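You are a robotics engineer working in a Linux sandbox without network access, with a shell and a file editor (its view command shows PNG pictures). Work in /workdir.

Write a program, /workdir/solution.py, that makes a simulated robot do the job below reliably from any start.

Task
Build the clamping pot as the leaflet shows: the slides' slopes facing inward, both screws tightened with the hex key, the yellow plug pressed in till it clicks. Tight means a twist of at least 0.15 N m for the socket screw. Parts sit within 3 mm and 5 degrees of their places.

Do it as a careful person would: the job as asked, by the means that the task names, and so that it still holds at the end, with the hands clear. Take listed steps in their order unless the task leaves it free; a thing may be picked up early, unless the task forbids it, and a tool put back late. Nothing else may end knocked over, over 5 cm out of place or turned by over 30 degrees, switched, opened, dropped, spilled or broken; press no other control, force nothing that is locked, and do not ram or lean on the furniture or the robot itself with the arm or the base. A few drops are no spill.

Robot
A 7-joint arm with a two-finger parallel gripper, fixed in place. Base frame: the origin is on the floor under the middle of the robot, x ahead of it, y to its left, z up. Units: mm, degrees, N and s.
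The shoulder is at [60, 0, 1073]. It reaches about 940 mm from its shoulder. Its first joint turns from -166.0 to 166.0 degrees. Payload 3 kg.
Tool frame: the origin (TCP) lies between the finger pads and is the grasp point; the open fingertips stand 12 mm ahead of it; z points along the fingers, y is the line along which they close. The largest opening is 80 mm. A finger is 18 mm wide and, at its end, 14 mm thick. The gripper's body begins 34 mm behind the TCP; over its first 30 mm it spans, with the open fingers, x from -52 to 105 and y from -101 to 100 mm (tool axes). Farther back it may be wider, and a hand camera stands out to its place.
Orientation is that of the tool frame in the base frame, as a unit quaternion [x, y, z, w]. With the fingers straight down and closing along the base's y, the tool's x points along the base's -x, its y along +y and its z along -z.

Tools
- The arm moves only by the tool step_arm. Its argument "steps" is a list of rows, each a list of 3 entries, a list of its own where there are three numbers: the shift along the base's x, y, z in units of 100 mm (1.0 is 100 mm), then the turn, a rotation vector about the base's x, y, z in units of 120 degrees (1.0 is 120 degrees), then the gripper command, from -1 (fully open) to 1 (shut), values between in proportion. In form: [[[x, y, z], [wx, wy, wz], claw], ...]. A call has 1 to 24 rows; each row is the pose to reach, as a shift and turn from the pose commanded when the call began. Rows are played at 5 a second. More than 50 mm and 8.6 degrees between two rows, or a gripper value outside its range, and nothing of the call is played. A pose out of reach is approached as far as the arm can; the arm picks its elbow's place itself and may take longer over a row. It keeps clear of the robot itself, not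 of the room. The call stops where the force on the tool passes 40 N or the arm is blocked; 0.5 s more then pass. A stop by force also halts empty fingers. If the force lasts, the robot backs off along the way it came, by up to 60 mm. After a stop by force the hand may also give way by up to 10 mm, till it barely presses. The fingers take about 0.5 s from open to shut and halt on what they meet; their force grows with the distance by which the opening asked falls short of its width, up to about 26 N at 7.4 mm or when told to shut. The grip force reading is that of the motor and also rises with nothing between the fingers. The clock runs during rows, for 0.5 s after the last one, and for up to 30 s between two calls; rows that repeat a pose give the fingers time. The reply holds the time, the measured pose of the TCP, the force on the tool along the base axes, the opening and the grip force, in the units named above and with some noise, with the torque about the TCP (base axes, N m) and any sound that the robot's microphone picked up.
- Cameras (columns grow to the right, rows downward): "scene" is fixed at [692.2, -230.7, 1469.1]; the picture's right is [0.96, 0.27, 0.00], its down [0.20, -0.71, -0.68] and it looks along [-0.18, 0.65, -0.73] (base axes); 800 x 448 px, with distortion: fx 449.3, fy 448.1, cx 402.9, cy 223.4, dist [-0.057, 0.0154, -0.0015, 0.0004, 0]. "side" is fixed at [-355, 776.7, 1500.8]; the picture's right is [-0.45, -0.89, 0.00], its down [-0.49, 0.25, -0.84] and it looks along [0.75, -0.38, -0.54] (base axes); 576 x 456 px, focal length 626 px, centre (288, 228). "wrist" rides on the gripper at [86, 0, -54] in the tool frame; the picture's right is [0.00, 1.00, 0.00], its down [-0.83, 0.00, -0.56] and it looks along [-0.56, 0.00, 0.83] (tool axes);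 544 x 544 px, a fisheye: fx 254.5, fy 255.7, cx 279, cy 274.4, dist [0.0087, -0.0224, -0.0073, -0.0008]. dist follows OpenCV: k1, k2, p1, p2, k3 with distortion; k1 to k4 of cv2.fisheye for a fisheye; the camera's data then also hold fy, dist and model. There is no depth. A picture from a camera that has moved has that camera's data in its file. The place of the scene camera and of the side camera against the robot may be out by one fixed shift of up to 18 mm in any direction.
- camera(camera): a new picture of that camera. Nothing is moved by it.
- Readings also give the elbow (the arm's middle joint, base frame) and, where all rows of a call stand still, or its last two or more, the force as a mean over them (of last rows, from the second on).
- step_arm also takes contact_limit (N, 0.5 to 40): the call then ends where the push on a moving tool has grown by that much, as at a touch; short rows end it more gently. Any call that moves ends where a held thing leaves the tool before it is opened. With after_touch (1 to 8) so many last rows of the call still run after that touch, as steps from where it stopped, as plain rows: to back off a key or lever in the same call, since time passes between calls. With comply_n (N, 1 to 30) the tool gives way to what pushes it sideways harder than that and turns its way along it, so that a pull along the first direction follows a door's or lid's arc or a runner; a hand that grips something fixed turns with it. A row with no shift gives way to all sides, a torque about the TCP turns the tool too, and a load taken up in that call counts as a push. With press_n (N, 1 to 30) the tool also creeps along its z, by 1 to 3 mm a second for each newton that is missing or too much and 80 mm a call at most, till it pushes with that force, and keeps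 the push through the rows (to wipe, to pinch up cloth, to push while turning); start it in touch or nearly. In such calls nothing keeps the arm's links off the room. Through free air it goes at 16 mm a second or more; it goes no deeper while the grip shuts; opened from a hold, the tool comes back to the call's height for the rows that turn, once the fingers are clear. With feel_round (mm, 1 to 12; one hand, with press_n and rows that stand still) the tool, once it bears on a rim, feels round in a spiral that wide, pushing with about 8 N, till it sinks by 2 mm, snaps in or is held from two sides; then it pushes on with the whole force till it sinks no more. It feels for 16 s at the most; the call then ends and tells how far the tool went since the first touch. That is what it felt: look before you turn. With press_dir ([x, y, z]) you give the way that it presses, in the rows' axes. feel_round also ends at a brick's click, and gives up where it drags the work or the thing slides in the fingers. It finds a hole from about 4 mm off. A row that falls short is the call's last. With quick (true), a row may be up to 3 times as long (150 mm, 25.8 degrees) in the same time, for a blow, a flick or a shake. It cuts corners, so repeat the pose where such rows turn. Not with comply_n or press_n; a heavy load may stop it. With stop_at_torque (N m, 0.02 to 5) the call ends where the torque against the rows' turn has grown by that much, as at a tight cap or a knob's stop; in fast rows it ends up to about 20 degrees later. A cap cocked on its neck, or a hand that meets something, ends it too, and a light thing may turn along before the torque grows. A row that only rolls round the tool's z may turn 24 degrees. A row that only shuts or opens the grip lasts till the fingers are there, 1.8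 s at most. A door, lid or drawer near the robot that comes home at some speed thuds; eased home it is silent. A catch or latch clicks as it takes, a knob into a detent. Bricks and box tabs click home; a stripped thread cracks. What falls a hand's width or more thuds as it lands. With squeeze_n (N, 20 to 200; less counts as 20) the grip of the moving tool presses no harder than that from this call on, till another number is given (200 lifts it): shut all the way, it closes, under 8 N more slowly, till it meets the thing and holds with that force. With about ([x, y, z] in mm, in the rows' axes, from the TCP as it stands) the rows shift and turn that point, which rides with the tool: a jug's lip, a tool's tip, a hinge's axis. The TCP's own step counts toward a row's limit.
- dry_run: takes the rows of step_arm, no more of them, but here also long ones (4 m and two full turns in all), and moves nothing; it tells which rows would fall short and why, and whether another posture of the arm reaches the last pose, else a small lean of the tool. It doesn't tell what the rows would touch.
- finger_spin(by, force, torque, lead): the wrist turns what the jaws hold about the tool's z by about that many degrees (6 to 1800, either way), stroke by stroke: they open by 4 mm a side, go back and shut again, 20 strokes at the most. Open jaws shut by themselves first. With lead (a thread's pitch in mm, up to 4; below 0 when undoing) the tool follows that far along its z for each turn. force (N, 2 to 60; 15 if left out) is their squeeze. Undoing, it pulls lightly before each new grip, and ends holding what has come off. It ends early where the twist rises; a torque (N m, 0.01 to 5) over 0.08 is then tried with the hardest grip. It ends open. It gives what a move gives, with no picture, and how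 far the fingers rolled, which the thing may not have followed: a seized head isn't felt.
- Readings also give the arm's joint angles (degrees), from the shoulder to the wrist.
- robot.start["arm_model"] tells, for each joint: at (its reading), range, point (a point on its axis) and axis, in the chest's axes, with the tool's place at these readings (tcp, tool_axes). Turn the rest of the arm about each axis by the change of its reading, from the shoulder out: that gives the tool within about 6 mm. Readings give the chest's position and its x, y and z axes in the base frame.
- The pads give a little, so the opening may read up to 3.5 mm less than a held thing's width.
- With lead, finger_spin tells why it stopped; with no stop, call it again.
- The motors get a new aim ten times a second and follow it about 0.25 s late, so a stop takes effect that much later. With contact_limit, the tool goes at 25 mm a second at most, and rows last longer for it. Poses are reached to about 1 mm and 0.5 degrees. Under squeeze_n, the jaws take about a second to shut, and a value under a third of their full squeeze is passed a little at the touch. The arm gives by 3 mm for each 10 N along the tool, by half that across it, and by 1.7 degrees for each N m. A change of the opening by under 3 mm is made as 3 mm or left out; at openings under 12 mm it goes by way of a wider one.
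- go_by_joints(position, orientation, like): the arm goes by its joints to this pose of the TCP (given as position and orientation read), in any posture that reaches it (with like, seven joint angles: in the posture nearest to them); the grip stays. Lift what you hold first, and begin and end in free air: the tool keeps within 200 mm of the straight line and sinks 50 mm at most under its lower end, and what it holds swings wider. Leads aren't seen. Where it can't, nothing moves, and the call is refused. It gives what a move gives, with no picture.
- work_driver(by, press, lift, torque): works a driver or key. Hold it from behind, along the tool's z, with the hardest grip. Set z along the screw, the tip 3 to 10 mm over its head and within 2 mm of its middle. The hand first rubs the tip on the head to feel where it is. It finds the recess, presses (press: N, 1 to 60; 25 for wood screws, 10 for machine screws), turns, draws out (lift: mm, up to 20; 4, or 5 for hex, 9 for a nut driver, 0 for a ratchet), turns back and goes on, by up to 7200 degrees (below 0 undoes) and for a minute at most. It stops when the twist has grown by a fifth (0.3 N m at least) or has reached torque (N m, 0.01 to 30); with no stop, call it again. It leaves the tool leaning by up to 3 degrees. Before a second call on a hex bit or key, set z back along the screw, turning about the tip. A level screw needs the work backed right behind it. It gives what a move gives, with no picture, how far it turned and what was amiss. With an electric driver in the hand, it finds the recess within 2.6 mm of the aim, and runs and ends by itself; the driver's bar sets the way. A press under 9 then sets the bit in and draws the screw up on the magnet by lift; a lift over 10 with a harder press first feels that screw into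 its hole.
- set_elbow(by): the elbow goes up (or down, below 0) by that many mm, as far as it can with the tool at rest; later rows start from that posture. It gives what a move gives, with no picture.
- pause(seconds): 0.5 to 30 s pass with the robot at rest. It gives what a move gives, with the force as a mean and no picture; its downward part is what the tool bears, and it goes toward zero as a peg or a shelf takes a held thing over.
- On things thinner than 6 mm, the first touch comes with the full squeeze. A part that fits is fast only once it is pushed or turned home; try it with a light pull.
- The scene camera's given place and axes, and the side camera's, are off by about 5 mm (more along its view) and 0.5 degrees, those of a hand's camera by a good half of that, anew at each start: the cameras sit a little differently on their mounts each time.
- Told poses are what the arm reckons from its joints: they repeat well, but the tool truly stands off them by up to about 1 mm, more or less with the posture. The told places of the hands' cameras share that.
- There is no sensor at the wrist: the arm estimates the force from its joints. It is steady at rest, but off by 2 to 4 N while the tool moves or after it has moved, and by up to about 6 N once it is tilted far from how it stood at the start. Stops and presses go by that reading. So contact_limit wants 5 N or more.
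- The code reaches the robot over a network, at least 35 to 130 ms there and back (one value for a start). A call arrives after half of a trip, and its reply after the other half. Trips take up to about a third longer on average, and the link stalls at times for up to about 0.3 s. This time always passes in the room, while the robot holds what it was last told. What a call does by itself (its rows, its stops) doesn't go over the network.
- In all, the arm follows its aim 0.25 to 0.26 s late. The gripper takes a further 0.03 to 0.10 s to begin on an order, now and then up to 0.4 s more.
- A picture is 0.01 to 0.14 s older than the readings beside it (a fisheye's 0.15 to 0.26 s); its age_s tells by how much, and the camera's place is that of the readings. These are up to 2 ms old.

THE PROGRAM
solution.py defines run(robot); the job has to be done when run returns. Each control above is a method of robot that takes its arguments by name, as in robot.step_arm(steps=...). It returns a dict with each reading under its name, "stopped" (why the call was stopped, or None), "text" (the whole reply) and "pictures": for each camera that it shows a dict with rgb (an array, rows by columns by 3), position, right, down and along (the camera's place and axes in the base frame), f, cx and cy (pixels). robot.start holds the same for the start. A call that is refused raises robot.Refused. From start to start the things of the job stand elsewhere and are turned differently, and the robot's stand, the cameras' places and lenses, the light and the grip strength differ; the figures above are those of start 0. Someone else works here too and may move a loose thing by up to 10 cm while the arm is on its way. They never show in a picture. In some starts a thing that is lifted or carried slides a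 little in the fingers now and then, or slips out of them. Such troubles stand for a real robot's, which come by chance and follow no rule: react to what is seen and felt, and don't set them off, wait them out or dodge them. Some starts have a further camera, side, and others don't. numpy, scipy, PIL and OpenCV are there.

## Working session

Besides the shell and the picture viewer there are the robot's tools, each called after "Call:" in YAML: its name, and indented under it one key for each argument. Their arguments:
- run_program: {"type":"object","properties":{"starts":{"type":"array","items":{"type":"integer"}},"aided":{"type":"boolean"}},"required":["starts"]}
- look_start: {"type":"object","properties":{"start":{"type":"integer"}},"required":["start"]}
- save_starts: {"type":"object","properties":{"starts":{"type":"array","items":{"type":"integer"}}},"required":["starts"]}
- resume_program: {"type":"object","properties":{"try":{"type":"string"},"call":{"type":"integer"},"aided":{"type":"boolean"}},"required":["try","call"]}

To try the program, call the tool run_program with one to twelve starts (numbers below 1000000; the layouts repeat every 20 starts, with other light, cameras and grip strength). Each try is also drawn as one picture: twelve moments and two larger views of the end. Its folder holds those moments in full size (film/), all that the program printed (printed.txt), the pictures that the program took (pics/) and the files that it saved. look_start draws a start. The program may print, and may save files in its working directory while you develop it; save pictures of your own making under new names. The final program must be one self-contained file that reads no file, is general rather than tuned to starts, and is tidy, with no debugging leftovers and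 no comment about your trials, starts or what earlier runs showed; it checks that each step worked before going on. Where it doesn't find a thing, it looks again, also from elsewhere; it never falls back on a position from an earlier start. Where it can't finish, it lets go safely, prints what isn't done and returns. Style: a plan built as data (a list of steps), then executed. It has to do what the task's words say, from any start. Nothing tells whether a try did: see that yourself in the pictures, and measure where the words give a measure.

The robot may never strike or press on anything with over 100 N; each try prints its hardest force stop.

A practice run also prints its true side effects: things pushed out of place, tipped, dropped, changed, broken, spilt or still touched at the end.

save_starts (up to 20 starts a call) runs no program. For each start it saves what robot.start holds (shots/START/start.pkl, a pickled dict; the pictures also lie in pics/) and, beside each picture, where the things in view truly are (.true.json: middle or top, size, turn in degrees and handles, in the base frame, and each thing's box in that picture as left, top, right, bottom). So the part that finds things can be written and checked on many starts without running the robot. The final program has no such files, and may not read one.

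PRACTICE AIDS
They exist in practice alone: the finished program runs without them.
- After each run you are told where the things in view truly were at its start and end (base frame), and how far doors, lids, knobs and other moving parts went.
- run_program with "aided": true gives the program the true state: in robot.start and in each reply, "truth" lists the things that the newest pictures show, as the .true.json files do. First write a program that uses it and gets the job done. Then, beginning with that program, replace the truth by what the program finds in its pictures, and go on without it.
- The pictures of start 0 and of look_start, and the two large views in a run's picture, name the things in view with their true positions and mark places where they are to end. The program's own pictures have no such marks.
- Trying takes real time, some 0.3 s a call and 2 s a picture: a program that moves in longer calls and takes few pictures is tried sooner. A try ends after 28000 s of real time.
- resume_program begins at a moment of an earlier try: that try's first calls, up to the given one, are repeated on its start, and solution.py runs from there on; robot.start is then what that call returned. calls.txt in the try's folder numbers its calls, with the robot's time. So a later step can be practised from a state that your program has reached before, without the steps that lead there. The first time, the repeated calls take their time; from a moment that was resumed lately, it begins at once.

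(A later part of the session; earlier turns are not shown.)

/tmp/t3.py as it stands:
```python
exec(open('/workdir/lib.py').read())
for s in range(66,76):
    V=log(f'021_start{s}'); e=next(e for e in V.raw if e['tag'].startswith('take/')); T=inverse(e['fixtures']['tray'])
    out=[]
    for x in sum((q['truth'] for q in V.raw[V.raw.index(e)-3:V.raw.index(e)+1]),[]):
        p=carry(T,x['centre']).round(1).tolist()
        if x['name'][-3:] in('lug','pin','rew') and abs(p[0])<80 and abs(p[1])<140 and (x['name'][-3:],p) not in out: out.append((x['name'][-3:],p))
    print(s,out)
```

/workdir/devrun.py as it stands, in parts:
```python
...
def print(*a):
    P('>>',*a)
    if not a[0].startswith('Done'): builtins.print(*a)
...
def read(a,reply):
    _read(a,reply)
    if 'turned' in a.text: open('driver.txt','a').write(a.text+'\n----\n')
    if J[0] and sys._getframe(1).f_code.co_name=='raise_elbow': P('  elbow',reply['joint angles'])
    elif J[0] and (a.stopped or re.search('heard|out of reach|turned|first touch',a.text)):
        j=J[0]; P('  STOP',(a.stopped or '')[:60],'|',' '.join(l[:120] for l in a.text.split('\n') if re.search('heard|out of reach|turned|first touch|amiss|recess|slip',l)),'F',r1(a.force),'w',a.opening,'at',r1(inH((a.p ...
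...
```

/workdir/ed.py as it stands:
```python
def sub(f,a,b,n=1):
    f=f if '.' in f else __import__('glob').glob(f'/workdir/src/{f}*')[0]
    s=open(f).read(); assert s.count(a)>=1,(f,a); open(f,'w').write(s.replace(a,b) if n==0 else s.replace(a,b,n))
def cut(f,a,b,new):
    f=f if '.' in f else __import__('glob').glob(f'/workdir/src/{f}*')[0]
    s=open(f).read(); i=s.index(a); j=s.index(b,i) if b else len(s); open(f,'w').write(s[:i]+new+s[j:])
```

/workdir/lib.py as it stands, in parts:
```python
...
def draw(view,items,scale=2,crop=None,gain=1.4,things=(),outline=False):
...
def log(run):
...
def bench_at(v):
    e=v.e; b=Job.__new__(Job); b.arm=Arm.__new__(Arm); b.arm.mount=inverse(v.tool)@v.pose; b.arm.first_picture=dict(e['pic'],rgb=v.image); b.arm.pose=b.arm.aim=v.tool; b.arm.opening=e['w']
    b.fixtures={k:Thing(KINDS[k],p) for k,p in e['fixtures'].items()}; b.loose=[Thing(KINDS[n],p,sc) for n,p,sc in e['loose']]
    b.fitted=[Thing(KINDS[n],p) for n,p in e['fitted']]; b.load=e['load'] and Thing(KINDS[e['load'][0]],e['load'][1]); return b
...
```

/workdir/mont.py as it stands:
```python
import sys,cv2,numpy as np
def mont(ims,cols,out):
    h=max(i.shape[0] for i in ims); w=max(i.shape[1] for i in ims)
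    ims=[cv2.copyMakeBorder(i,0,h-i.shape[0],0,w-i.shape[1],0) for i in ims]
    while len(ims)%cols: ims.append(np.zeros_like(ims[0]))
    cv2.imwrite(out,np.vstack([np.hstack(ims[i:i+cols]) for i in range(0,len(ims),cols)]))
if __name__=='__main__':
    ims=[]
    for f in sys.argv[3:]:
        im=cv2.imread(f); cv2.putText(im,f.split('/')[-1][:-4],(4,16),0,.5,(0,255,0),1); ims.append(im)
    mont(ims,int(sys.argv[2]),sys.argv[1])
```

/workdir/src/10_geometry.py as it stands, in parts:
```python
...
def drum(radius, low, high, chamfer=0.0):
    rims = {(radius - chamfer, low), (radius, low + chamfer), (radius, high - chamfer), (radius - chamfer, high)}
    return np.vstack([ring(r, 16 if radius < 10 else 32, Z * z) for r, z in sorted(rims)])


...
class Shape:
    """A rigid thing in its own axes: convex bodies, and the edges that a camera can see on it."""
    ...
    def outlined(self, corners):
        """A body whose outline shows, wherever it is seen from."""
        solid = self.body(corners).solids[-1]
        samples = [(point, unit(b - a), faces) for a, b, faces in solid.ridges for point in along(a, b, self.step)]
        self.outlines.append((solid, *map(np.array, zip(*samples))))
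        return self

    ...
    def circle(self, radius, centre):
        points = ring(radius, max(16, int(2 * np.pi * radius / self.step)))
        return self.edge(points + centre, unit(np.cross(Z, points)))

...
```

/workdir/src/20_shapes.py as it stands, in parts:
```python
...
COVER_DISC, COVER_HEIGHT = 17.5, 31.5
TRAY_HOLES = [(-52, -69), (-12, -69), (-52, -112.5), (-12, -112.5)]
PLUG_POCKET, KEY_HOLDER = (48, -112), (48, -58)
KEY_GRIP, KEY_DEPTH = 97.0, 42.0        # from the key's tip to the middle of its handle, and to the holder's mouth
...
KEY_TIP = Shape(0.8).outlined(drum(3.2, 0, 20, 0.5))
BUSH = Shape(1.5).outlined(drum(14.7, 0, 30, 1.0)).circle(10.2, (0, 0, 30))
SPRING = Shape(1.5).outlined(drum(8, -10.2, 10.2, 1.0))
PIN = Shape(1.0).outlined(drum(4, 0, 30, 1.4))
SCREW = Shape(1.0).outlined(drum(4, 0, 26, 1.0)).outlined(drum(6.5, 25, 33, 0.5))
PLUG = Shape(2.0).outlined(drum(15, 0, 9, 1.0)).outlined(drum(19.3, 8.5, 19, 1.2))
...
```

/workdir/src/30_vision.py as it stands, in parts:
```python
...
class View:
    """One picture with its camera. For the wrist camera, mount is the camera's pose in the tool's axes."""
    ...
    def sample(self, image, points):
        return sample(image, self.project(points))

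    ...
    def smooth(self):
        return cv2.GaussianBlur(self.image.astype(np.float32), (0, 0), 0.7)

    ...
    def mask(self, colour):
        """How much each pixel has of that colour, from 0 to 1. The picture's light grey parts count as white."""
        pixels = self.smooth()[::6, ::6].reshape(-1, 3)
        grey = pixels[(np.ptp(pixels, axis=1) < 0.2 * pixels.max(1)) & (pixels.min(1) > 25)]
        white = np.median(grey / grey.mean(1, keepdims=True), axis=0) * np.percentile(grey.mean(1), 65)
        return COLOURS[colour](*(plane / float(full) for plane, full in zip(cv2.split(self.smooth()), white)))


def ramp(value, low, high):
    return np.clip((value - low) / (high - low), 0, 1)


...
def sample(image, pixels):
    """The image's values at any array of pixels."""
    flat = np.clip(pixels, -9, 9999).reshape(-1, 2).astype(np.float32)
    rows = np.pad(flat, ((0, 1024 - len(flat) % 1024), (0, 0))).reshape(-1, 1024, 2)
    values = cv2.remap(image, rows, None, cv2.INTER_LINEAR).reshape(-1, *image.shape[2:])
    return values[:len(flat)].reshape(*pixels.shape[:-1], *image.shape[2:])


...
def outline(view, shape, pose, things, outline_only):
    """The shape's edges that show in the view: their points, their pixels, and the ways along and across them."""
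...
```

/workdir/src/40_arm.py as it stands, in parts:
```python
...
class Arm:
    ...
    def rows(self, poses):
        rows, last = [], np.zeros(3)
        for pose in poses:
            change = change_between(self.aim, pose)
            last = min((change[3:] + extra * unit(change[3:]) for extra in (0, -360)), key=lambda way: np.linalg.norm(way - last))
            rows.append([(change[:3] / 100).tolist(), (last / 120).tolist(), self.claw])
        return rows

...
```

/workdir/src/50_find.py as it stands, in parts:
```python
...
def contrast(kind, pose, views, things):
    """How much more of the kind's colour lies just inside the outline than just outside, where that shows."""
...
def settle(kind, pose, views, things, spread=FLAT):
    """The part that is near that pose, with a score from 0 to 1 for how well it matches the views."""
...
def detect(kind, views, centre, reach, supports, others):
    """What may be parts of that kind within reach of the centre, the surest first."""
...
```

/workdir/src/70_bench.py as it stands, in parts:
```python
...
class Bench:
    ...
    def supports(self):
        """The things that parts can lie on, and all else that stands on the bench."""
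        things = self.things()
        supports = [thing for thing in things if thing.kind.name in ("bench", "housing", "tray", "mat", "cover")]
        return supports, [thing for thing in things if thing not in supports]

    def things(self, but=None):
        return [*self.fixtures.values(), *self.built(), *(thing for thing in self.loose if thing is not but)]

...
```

```bash
cd /workdir && sed -n '/put the cover on the pins/,$p' runs/021_start70/dev.txt | grep -v -E "elbow|Done" | sed 's/stopped in row/row/; s/the force on the tool changed by as much/touch/' | cut -c1-170; sed -i 's/e=next(e for e in V.raw if e\[.tag.\].startswith(.take\/.)); /i=next(i for i,e in enumerate(V.raw) if e["tag"].startswith("take\/")); e=V.raw[i]; /; s/V.raw\[V.raw.index(e)-3:V.raw.index(e)+1\]/V.raw[i-3:i+1]/' /tmp/t3.py; python /tmp/t3.py
```

```text
[780 c434 #138] confirm screw [508.7, 275.5, 745.2] 0 0.29 [-0.2, 0.5, 0.1] lean 83 [-0.5, 1.0, -0.4]
[780 c434 #138] >> Mishap: no screw could be taken.
[852 c472 #156] confirm screw [628.2, 489.9, 756.9] 0 0.15 [-41.6, -43.2, 64.9] lean 81 [-78.6, -169.7, -76.7]
[852 c472 #156] confirm screw [264.3, 193.1, 746.0] 0 0.00 [0.0, 0.0, 0.0] lean 82 [243.7, 83.9, -1.0]
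[865 c477 #158] confirm screw [508.5, 275.7, 745.3] 0 0.29 [0.6, 0.6, 0.0] lean 83 [-1.1, 0.7, -0.3]
[865 c477 #158] survey 6 key0:55 plu0:86 scr0:59
[875 c483 #161] confirm screw [836.0, 227.6, 744.9] 0 0.62 [-0.7, -0.1, -0.0] lean 82 [-0.3, 0.6, 0.1]
[875 c484 #161] move -12/-0 -> -4/0 w 13 25.0 cost 0.8 stage ways 1
[884 c487 #162]    take screw 0.62 [0.0, 0.3, 0.0] [-0.0, 0.0, -0.0] False
[892 c490 #162] took w 11.7 11.7 [0.5, 0.0, 0.2]
[900 c493 #162] let go at [-35.4, -131.9, -39.9] F [1.1, -2.2, -0.4] w 11.7
[913 c502 #165] confirm screw [461.1, 355.4, 745.5] 0 0.59 [-2.1, 2.1, -0.7] lean 83 [-1.0, 0.4, 0.2]
[913 c503 #165] move -33/0 -> 50/0 w 13 25.0 cost 9.1  ways 1
[923 c507 #166]    take screw 0.68 [0.2, 0.4, -0.0] [1.0, 0.0, 1.0] False
[931 c510 #166] took w 11.7 11.7 [0.1, 0.0, -1.0]
[936 c512 #166]   held screw true-believed(tool) [-0.2, 0.8, -0.5] tilt 0 0 w 11.7
[936 c512 #167]    see_pot 0.69 [-0.1, 0.8, 0.3, 0.0, 0.0, -0.1]
[940 c514 #167] let go at [-33.1, 33.2, 3.3] F [3.8, 0.6, -0.7] w 11.7
[955 c523 #170]    fit_part screw 0.56 [-0.1, 0.2, 1.0] [-1.0, -3.0, -0.0] ('true', [-1.2, 0.3, 0.7], 0)
[955 c523 #170] >> Mishap: no screw could be taken.
[1034 c563 #188] confirm screw [624.1, 492.6, 756.9] 0 0.15 [17.3, -18.5, 0.1] lean 82 [-58.4, 8.9, 42.9]
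[1047 c568 #190] confirm screw [509.0, 275.5, 745.4] 0 0.32 [-0.5, 0.2, 0.2] lean 83 [-0.5, 1.3, -0.6]
[1047 c568 #190] survey 6 key0:52 plu0:82 scr0:32
[1056 c573 #192] confirm screw [508.5, 275.7, 745.6] 0 0.29 [-1.0, -0.2, 0.2] lean 82 [0.5, 1.5, -0.8]
[1056 c573 #192] >> Mishap: no screw could be taken.
[1148 c621 #215] confirm screw [636.2, 480.7, 756.8] 0 0.15 [15.0, -30.2, 0.5] lean 82 [-68.2, 32.4, 42.7]
[1163 c628 #218] confirm screw [545.6, 375.6, 757.2] 0 0.18 [-19.5, 16.5, 0.4] lean 82 [56.9, 90.8, 42.5]
[1173 c633 #220] confirm screw [509.2, 275.7, 746.1] 0 0.26 [-1.1, 0.2, -0.3] lean 82 [-0.1, 1.2, -0.8]
[1173 c633 #220] survey 6 key0:57 plu0:88
[1173 c633 #220] >> Mishap: no screw could be taken.
[1296 c696 #249] confirm screw [532.1, 384.9, 757.1] 0 0.21 [0.1, -0.4, 0.3] lean 82 [-24.2, -107.5, -12.5]
[1307 c701 #251] confirm screw [515.3, 404.2, 757.2] 0 0.35 [-1.0, 2.0, -0.1] lean 83 [68.7, 76.8, 42.9]
[1307 c701 #251] survey 6 key0:60 plu0:91 scr0:35
[1312 c705 #253] confirm screw [514.3, 406.2, 757.1] 0 0.34 [-2.4, 2.7, -0.0] lean 83 [71.1, 74.0, 42.9]
[1312 c706 #253] move -19/-0 -> -5/0 w 33 49.4 cost 4.5 stage ways 1
[1349 c709 #254]    take screw 0.14 [-0.1, -0.3, 0.0] [-0.0, -0.0, -1.0] False
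[1349 c709 #254] >> Mishap: the camera lost sight of the screw.
[1465 c774 #284] confirm screw [645.1, 470.4, 757.5] 0 0.17 [6.8, -21.1, -0.1] lean 82 [-68.8, 33.8, 42.6]
[1472 c778 #286] confirm screw [516.9, 404.4, 757.0] 0 0.40 [0.6, 1.4, -0.1] lean 83 [65.5, 77.3, 43.0]
[1472 c778 #286] survey 6 key0:60 plu0:83 scr0:40
[1477 c782 #288]    examine: other pose 0.43>0.24 [-2.9, 0.9, -3.5] lean 92
[1477 c782 #288] confirm screw [517.5, 405.7, 757.0] 0 0.43 [-4.6, 3.5, -3.6] lean 92 [70.2, 73.8, 46.6]
[1477 c783 #288] move -24/4 -> -5/8 w 33 49.4 cost 6.0 stage ways 1
[1510 c787 #289]    take screw 0.09 [-0.8, 0.7, 0.4] [0.0, -0.0, 0.0] False
[1517 c789 #289]   STOP row 6: touch a |  F [0.0, -4.1, 1.2] w 49.1 at [-27.6, -70.7, -16.1]
[1519 c790 #289] >> Mishap: the fingers met something beside the screw.
[1530 c797 #291] confirm screw [512.8, 409.2, 753.4] 0 0.30 [0.3, 0.5, 0.1] lean 92 [69.8, 73.3, 46.5]
[1530 c798 #291] move -24/5 -> 10/-0 w 33 49.4 cost 9.4 stage ways 1
[1565 c802 #292]    take screw 0.09 [0.3, 0.0, -0.1] [-0.0, 0.0, -0.0] False
[1577 c807 #292] >> Mishap: the fingers did not close on the screw.
[1682 c872 #323] confirm screw [186.7, 195.5, 746.2] 0 0.00 [0.0, 0.0, 0.0] lean 82 [321.3, 81.5, -1.2]
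[1709 c879 #326] confirm screw [627.3, 489.1, 756.9] 2 0.34 [5.3, -5.5, 10.9] lean 1 [-49.6, -0.6, 32.2]
[1718 c883 #328] confirm screw [509.1, 275.8, 745.8] 0 0.28 [-0.7, -0.0, -0.4] lean 83 [-0.4, 1.2, -0.4]
[1718 c883 #328] survey 6 key0:62 plu0:84 scr2:34
[1725 c887 #330] confirm screw [632.6, 483.6, 767.8] 1 0.32 [-3.6, 5.1, 0.1] lean 179 [-46.0, -5.7, 32.2]
[1725 c888 #330] move -1/0 -> -0/-0 w 8 20.0 cost 1.4 stage ways 1
[1743 c891 #331]    take screw 0.00 [0.0, 0.0, 0.0] [0.0, 0.0, 0.0] False
[1743 c891 #331] >> Mishap: the camera lost sight of the screw.
[1875 c963 #365] confirm screw [645.9, 466.9, 767.9] 1 0.20 [-0.9, 1.2, 0.1] lean 180 [-62.0, 14.8, 32.0]
[1898 c971 #368] confirm screw [617.8, 498.1, 756.8] 1 0.38 [6.1, -5.1, 11.0] lean 180 [-40.8, -10.0, 32.2]
[1898 c971 #368] survey 6 key0:62 plu0:80 scr1:38
[1904 c975 #370] confirm screw [623.8, 493.0, 767.8] 1 0.33 [6.8, -6.6, 0.2] lean 179 [-47.6, -3.4, 32.0]
[1904 c976 #370] move -1/-0 -> -0/-0 w 8 20.0 cost 1.7 stage ways 1
[1924 c979 #371]    take screw 0.00 [0.0, 0.0, 0.0] [0.0, 0.0, 0.0] False
[1934 c984 #371] >> Mishap: the fingers did not close on the screw.
[1936 c985 #371] >> Stopped: a part is missing or out of reach. Not done: find the parts; put the screws into their holes; tighten both screws with the hex key; put the p
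[1938 c987 #371] END cpu 327 wall 2140
66 [('rew', [-51.7, -67.6, -0.9]), ('lug', [50.8, -112.1, 2.1])]
67 [('rew', [-51.9, -68.6, -0.7]), ('lug', [49.9, -112.5, 2.3])]
68 [('pin', [-52.2, -112.4, -2.5]), ('rew', [-12.6, -68.5, -0.6]), ('lug', [49.7, -112.3, 2.3])]
69 [('rew', [-51.4, -68.7, -0.9]), ('lug', [50.3, -112.6, 2.0])]
70 [('pin', [-53.1, -112.7, -2.8]), ('pin', [-13.2, -111.8, -2.9]), ('lug', [49.3, -112.3, 2.1])]
71 [('pin', [-51.4, -111.9, -2.1]), ('rew', [-51.7, -67.3, -0.1]), ('rew', [-12.0, -67.9, 0.0]), ('lug', [49.8, -111.4, 3.2])]
72 [('rew', [-12.2, -68.4, -0.8]), ('lug', [50.1, -112.2, 2.0])]
73 [('pin', [-11.2, -112.2, -2.5]), ('rew', [-50.7, -68.4, -0.4]), ('lug', [50.4, -111.1, 2.5])]
74 [('pin', [-52.1, -111.5, -3.0]), ('pin', [-12.3, -111.7, -3.0]), ('rew', [-52.2, -68.1, -1.0]), ('rew', [-13.0, -67.5, -1.0]), ('lug', [50.4, -111.6, 2.0])]
75 [('rew', [-52.3, -68.3, -0.7]), ('lug', [49.4, -112.4, 2.1])]
```

```bash
cd /workdir && cat > /tmp/t3.py <<'E'
exec(open('/workdir/lib.py').read())
V=log('021_start70'); K=KINDS['screw']; rows=[]
for idx,c in (((135,136,137),[508.7,275.5,745.2]),((286,287),[517,405,757])):
    vs=[V[i] for i in idx]; b=bench_at(vs[-1])
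    f=detect(K,vs,np.array(c),40,*b.supports()); t=f[0]
    print(t.middle,t.score,contrast(K,t.pose,vs,b.things()),fit(K.shape,t.pose,vs,FLAT,(2,1.5),b.things())[1])
    for v in vs:
        r=26*255/np.linalg.norm(v.eye-t.middle)
        a=cv2.resize(draw(v,[(K.shape,t.pose)],scale=4,crop=(t.middle,r)),(240,240))
        m=copy.copy(v); m.image=np.dstack([v.mask('black')*180]*3).astype(np.uint8)
        rows.append(np.vstack([a,cv2.resize(draw(m,[],scale=4,crop=(t.middle,r)),(240,240))]))
cv2.imwrite('/tmp/a.png',np.hstack(rows))
E
python /tmp/t3.py
```

```text
[508.88 276.21 745.38] 0.3607190960408093 0.4402801942869633 0.5499533978904706
[498.18 425.92 757.48] 0.1970967922017048 0.3925968612600493 0.315944959685738
```

View /tmp/a.png

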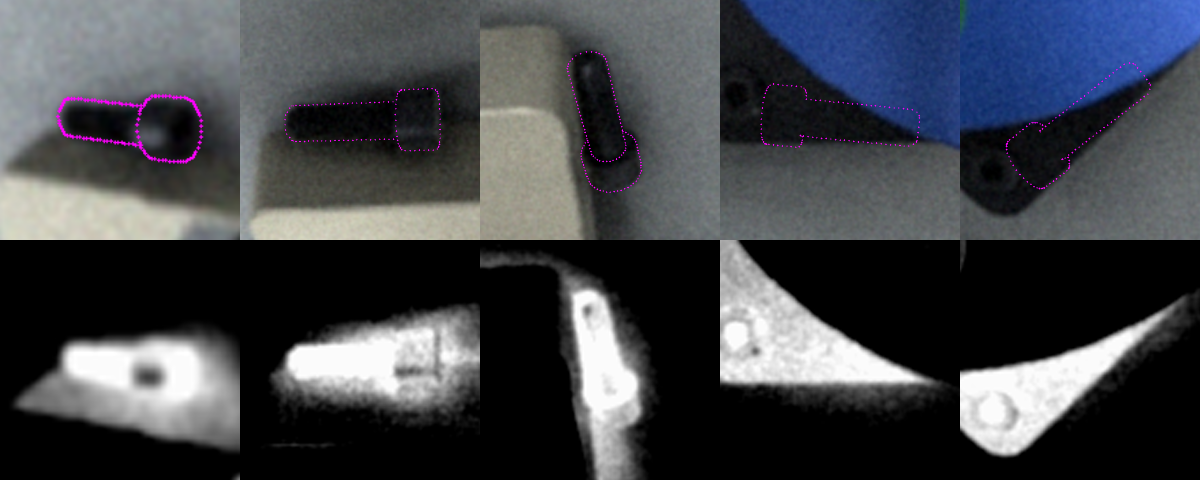

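```bash
cd /workdir && cat > /tmp/t3.py <<'E'
exec(open('/workdir/lib.py').read())
K=KINDS['bush']; rows=[]
for s in (67,73):
    V=log(f'021_start{s}'); i=next(i for i,e in enumerate(V.raw) if e['tag'].startswith('take/'))
    vs=V[i-3:i]; b=bench_at(vs[-1]); c=[p for n,p,sc in V.raw[i]['loose'] if n=='bush'][0]
    t=settle(K,c,vs,b.things())
    print(t.middle,t.score,contrast(K,t.pose,vs,b.things()),fit(K.shape,t.pose,vs,FLAT,(2,1.5),b.things())[1])
    for v in vs:
        r=30*255/np.linalg.norm(v.eye-t.middle)
        a=cv2.resize(draw(v,[(K.shape,t.pose)],scale=4,crop=(t.middle,r),gain=2),(220,220))
        m=copy.copy(v); m.image=np.dstack([v.mask('black')*180]*3).astype(np.uint8)
        rows.append(np.vstack([a,cv2.resize(draw(m,[],scale=4,crop=(t.middle,r)),(220,220))]))
cv2.imwrite('/tmp/a.png',np.hstack(rows))
E
python /tmp/t3.py
```

```text
[560.51 391.2  780.  ] 0.36936585784379583 0.5135534001616132 0.5140617812215795
[481.36 373.82 779.03] 0.41241916282829466 0.6103769227859344 0.5219645137081468
```

View /tmp/a.png

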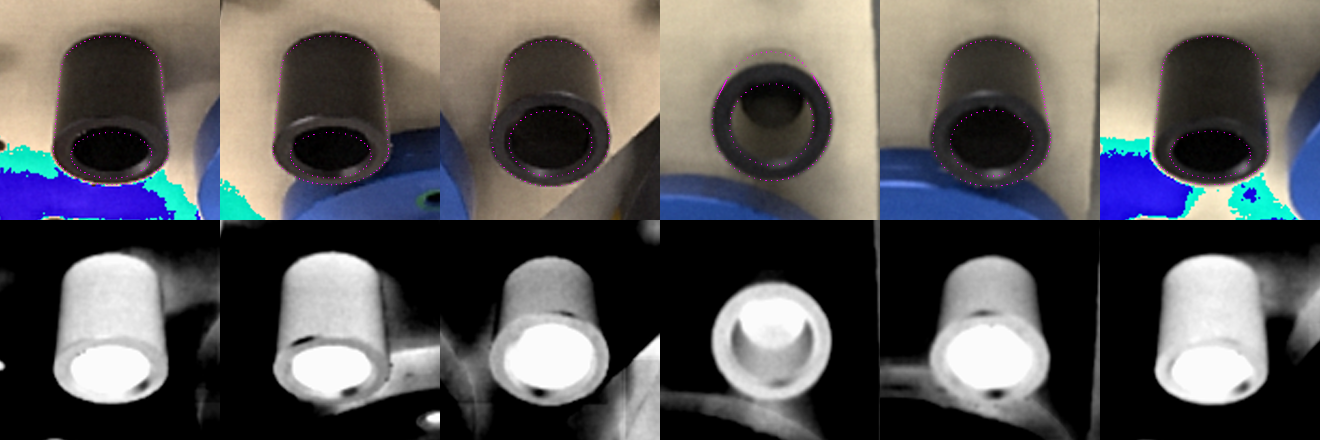

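```bash
cd /workdir && cat > /tmp/t3.py <<'E'
exec(open('/workdir/lib.py').read())
from multiprocessing import Pool
cv2.setNumThreads(1)
View.smooth=functools.lru_cache(200)(View.smooth.__wrapped__); View.mask=functools.lru_cache(200)(View.mask.__wrapped__)
def sets(name):
    out=[]
    for s in (66,67,68,69,71,72,73,74,75):
        V=log(f'021_start{s}')
        for i,e in enumerate(V.raw):
            if e['tag'].startswith('take/') and e['loose'][0][0]==name:
                vs=[V[j] for j in range(i-3,i) if 'confirm' in V.raw[j]['tag']]; b=bench_at(V[i]); out.append((vs,b.loose[0].pose,b.things(b.loose[0]))); break
    return out
def tune(name,make,params,colour=None):
    S=sets(name)
    def sc(p):
        sh=make(**p); return np.mean([fit(sh,pose,vs,FLAT,(2.5,1.5),th,colour)[1] for vs,pose,th in S])
    best=sc(params); b0=best
    for st in (.5,.25):
        for k in params:
            for d in (st,-st):
                while True:
                    p=dict(params); p[k]+=d; a=sc(p)
                    if a>best+3e-3: params,best=p,a
                    else: break
    return name,len(S),params,round(b0,2),round(best,2)
def job(n):
    if n=='bush': return tune(n,lambda r,h,c,c2,i:Shape(1.5).outlined(np.vstack([drum(r,0,15,max(c,.01)),drum(r,15,h,max(c2,0.01))])).circle(i,(0,0,h)),dict(r=14.7,h=30,c=1,c2=1,i=10.2))
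    if n=='screw': return tune(n,lambda r,R,h,H,c,C:Shape(1.0).outlined(drum(r,0,26,max(c,.01))).outlined(drum(R,h,H,max(C,.01))),dict(r=4,R=6.5,h=25,H=33,c=1,C=.5))
    if n=='plug': return tune(n,lambda r,R,h,H,C:Shape(2.0).outlined(drum(r,0,9,1)).outlined(drum(R,h,H,max(C,.01))),dict(r=15,R=19.3,h=8.5,H=19,C=1.2),'yellow')
with Pool(2) as p:
    for l in p.imap(job,['bush','screw','plug']): print(l)
E
time python /tmp/t3.py
```

```text
('bush', 9, {'r': 14.7, 'h': 31.0, 'c': 1, 'c2': 1, 'i': 10.95}, np.float64(0.55), np.float64(0.61))
('screw', 8, {'r': 3.5, 'R': 6.5, 'h': 24.5, 'H': 32.75, 'c': 1.25, 'C': 0.5}, np.float64(0.67), np.float64(0.72))
('plug', 8, {'r': 15, 'R': 19.3, 'h': 8.5, 'H': 19, 'C': 1.2}, np.float64(0.88), np.float64(0.88))
real	0m7.059s
user	0m10.866s
sys	0m0.227s
```

```bash
cd /workdir && python - <<'E'
exec(open('/workdir/ed.py').read())
sub('20',".circle(10.2, (0, 0, 30))",".circle(10.9, (0, 0, 30))")
sub('20',"drum(4, 0, 26, 1.0)).outlined(drum(6.5, 25, 33, 0.5))","drum(3.6, 0, 26, 1.2)).outlined(drum(6.5, 24.8, 32.8, 0.5))")
sub('20',"TRAY_HOLES = [(-52, -69), (-12, -69), (-52, -112.5), (-12, -112.5)]","TRAY_HOLES = [(-52, -68.3), (-12, -68.3), (-52, -112), (-12, -112)]")
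sub('20',"(48, -112), (48, -58)","(50, -112), (50.2, -58.2)")
E
cat > /tmp/t3.py <<'E'
exec(open('/workdir/lib.py').read())
from multiprocessing import Pool
cv2.setNumThreads(1)
def steps(kind,pose,views,things):
    st=[np.zeros(1)]
    for view in views:
        points, pixels, _, normals = outline(view, kind.painted, pose, things, True)
        st.append(sample(view.mask(kind.colour), pixels - 2.5 * normals) - sample(view.mask(kind.colour), pixels + 2.5 * normals))
    return np.concatenate(st)
def one(s):
    V=log(f'021_start{s}'); out=[]; i=0; R=V.raw
    while i<len(R):
        if 'confirm' in R[i]['tag']:
            j=i
            while j+1<len(R) and 'confirm' in R[j+1]['tag'] and j-i<2 and abs(R[j+1]['call']-R[j]['call'])<4: j+=1
            vs=V[i:j+1]; b=bench_at(vs[-1]); i=j+1
            if len(vs)<2: continue
            A=sum(np.eye(3)-np.outer(v.pose[:3,2],v.pose[:3,2]) for v in vs); c=np.linalg.lstsq(A,sum((np.eye(3)-np.outer(v.pose[:3,2],v.pose[:3,2]))@v.eye for v in vs),rcond=None)[0]
            T=sum((v.e['truth'] for v in vs),[])
            for n in ('screw','bush'):
                K=KINDS[n]; near=[t for t in T if n in t['name'] and np.linalg.norm(t['centre']-c)<10]
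                if not near and not (s==70 and n=='screw' and i>138 or i%5==0): continue
                for t in detect(K,vs,c,45,*b.supports())[:1]:
                    ok=any(n in x['name'] and np.linalg.norm(x['centre']-t.middle)<5 for x in T)
                    st=steps(K,t.pose,vs,b.things()); ag=fit(K.shape,t.pose,vs,FLAT,(1.5,),b.things())[1]
                    out.append((n,ok,s,ag*np.sqrt(max(st.mean(),0)),ag*ramp(st,.03,.3).mean(),ag*ramp(st,.02,.2).mean()**1.5))
        else: i+=1
    return out
with Pool(2) as p: O=sum(p.map(one,range(66,76)),[])
for n in ('screw','bush'):
  for k in (3,4,5):
    print(n,k,'true',np.sort([int(100*o[k]) for o in O if o[0]==n and o[1]])[:14],'false',np.sort([int(100*o[k]) for o in O if o[0]==n and not o[1]])[::-1][:10])
E
time python /tmp/t3.py
```

```text
screw 3 true [17 28 28 40 50 56 56 61 63 64 65 66 67 67] false [24 23 22 22 21 21 17 17 16 16]
screw 4 true [18 34 35 46 59 61 69 72 72 73 74 74 74 76] false [26 26 22 20 20 19 19 19 18 17]
screw 5 true [16 34 34 46 59 60 69 71 71 73 73 74 74 76] false [25 25 22 18 18 17 17 16 16 16]
bush 3 true [40 41 41 41 42 42 43 44 45 45 46 48 49] false [12]
bush 4 true [44 46 48 48 49 49 51 51 52 53 54 59 60] false [11]
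bush 5 true [43 44 47 47 48 49 51 51 53 53 53 60 61] false [8]
real	0m43.384s
user	1m22.978s
sys	0m2.483s
```

```bash
cd /workdir && ls && wc -l src/*.py
```

```text
__pycache__
build.sh
cache
cam.py
crops.py
dbg.py
dbg2.py
dbg3.py
det.py
dev.py
devrun.py
dims.py
ed.py
evalclose.py
evaldet.py
evalexam.py
evalplan.py
evalstock.py
evaltumble.py
exp.py
fit0.py
keyv.py
kits.pkl
lib.py
m2.py
m6.pkl
mont.py
pics
pinmap.py
pins.py
runs
shots
show.py
solution.py
src
start0
state14.pkl
t1.py
truth.py
truths.json
vw.py
   229 src/10_geometry.py
   222 src/20_shapes.py
   246 src/30_vision.py
   131 src/40_arm.py
   333 src/50_find.py
    61 src/60_reach.py
   207 src/65_grasp.py
   189 src/70_bench.py
   308 src/80_job.py
    67 src/90_plan.py
  1993 total
```

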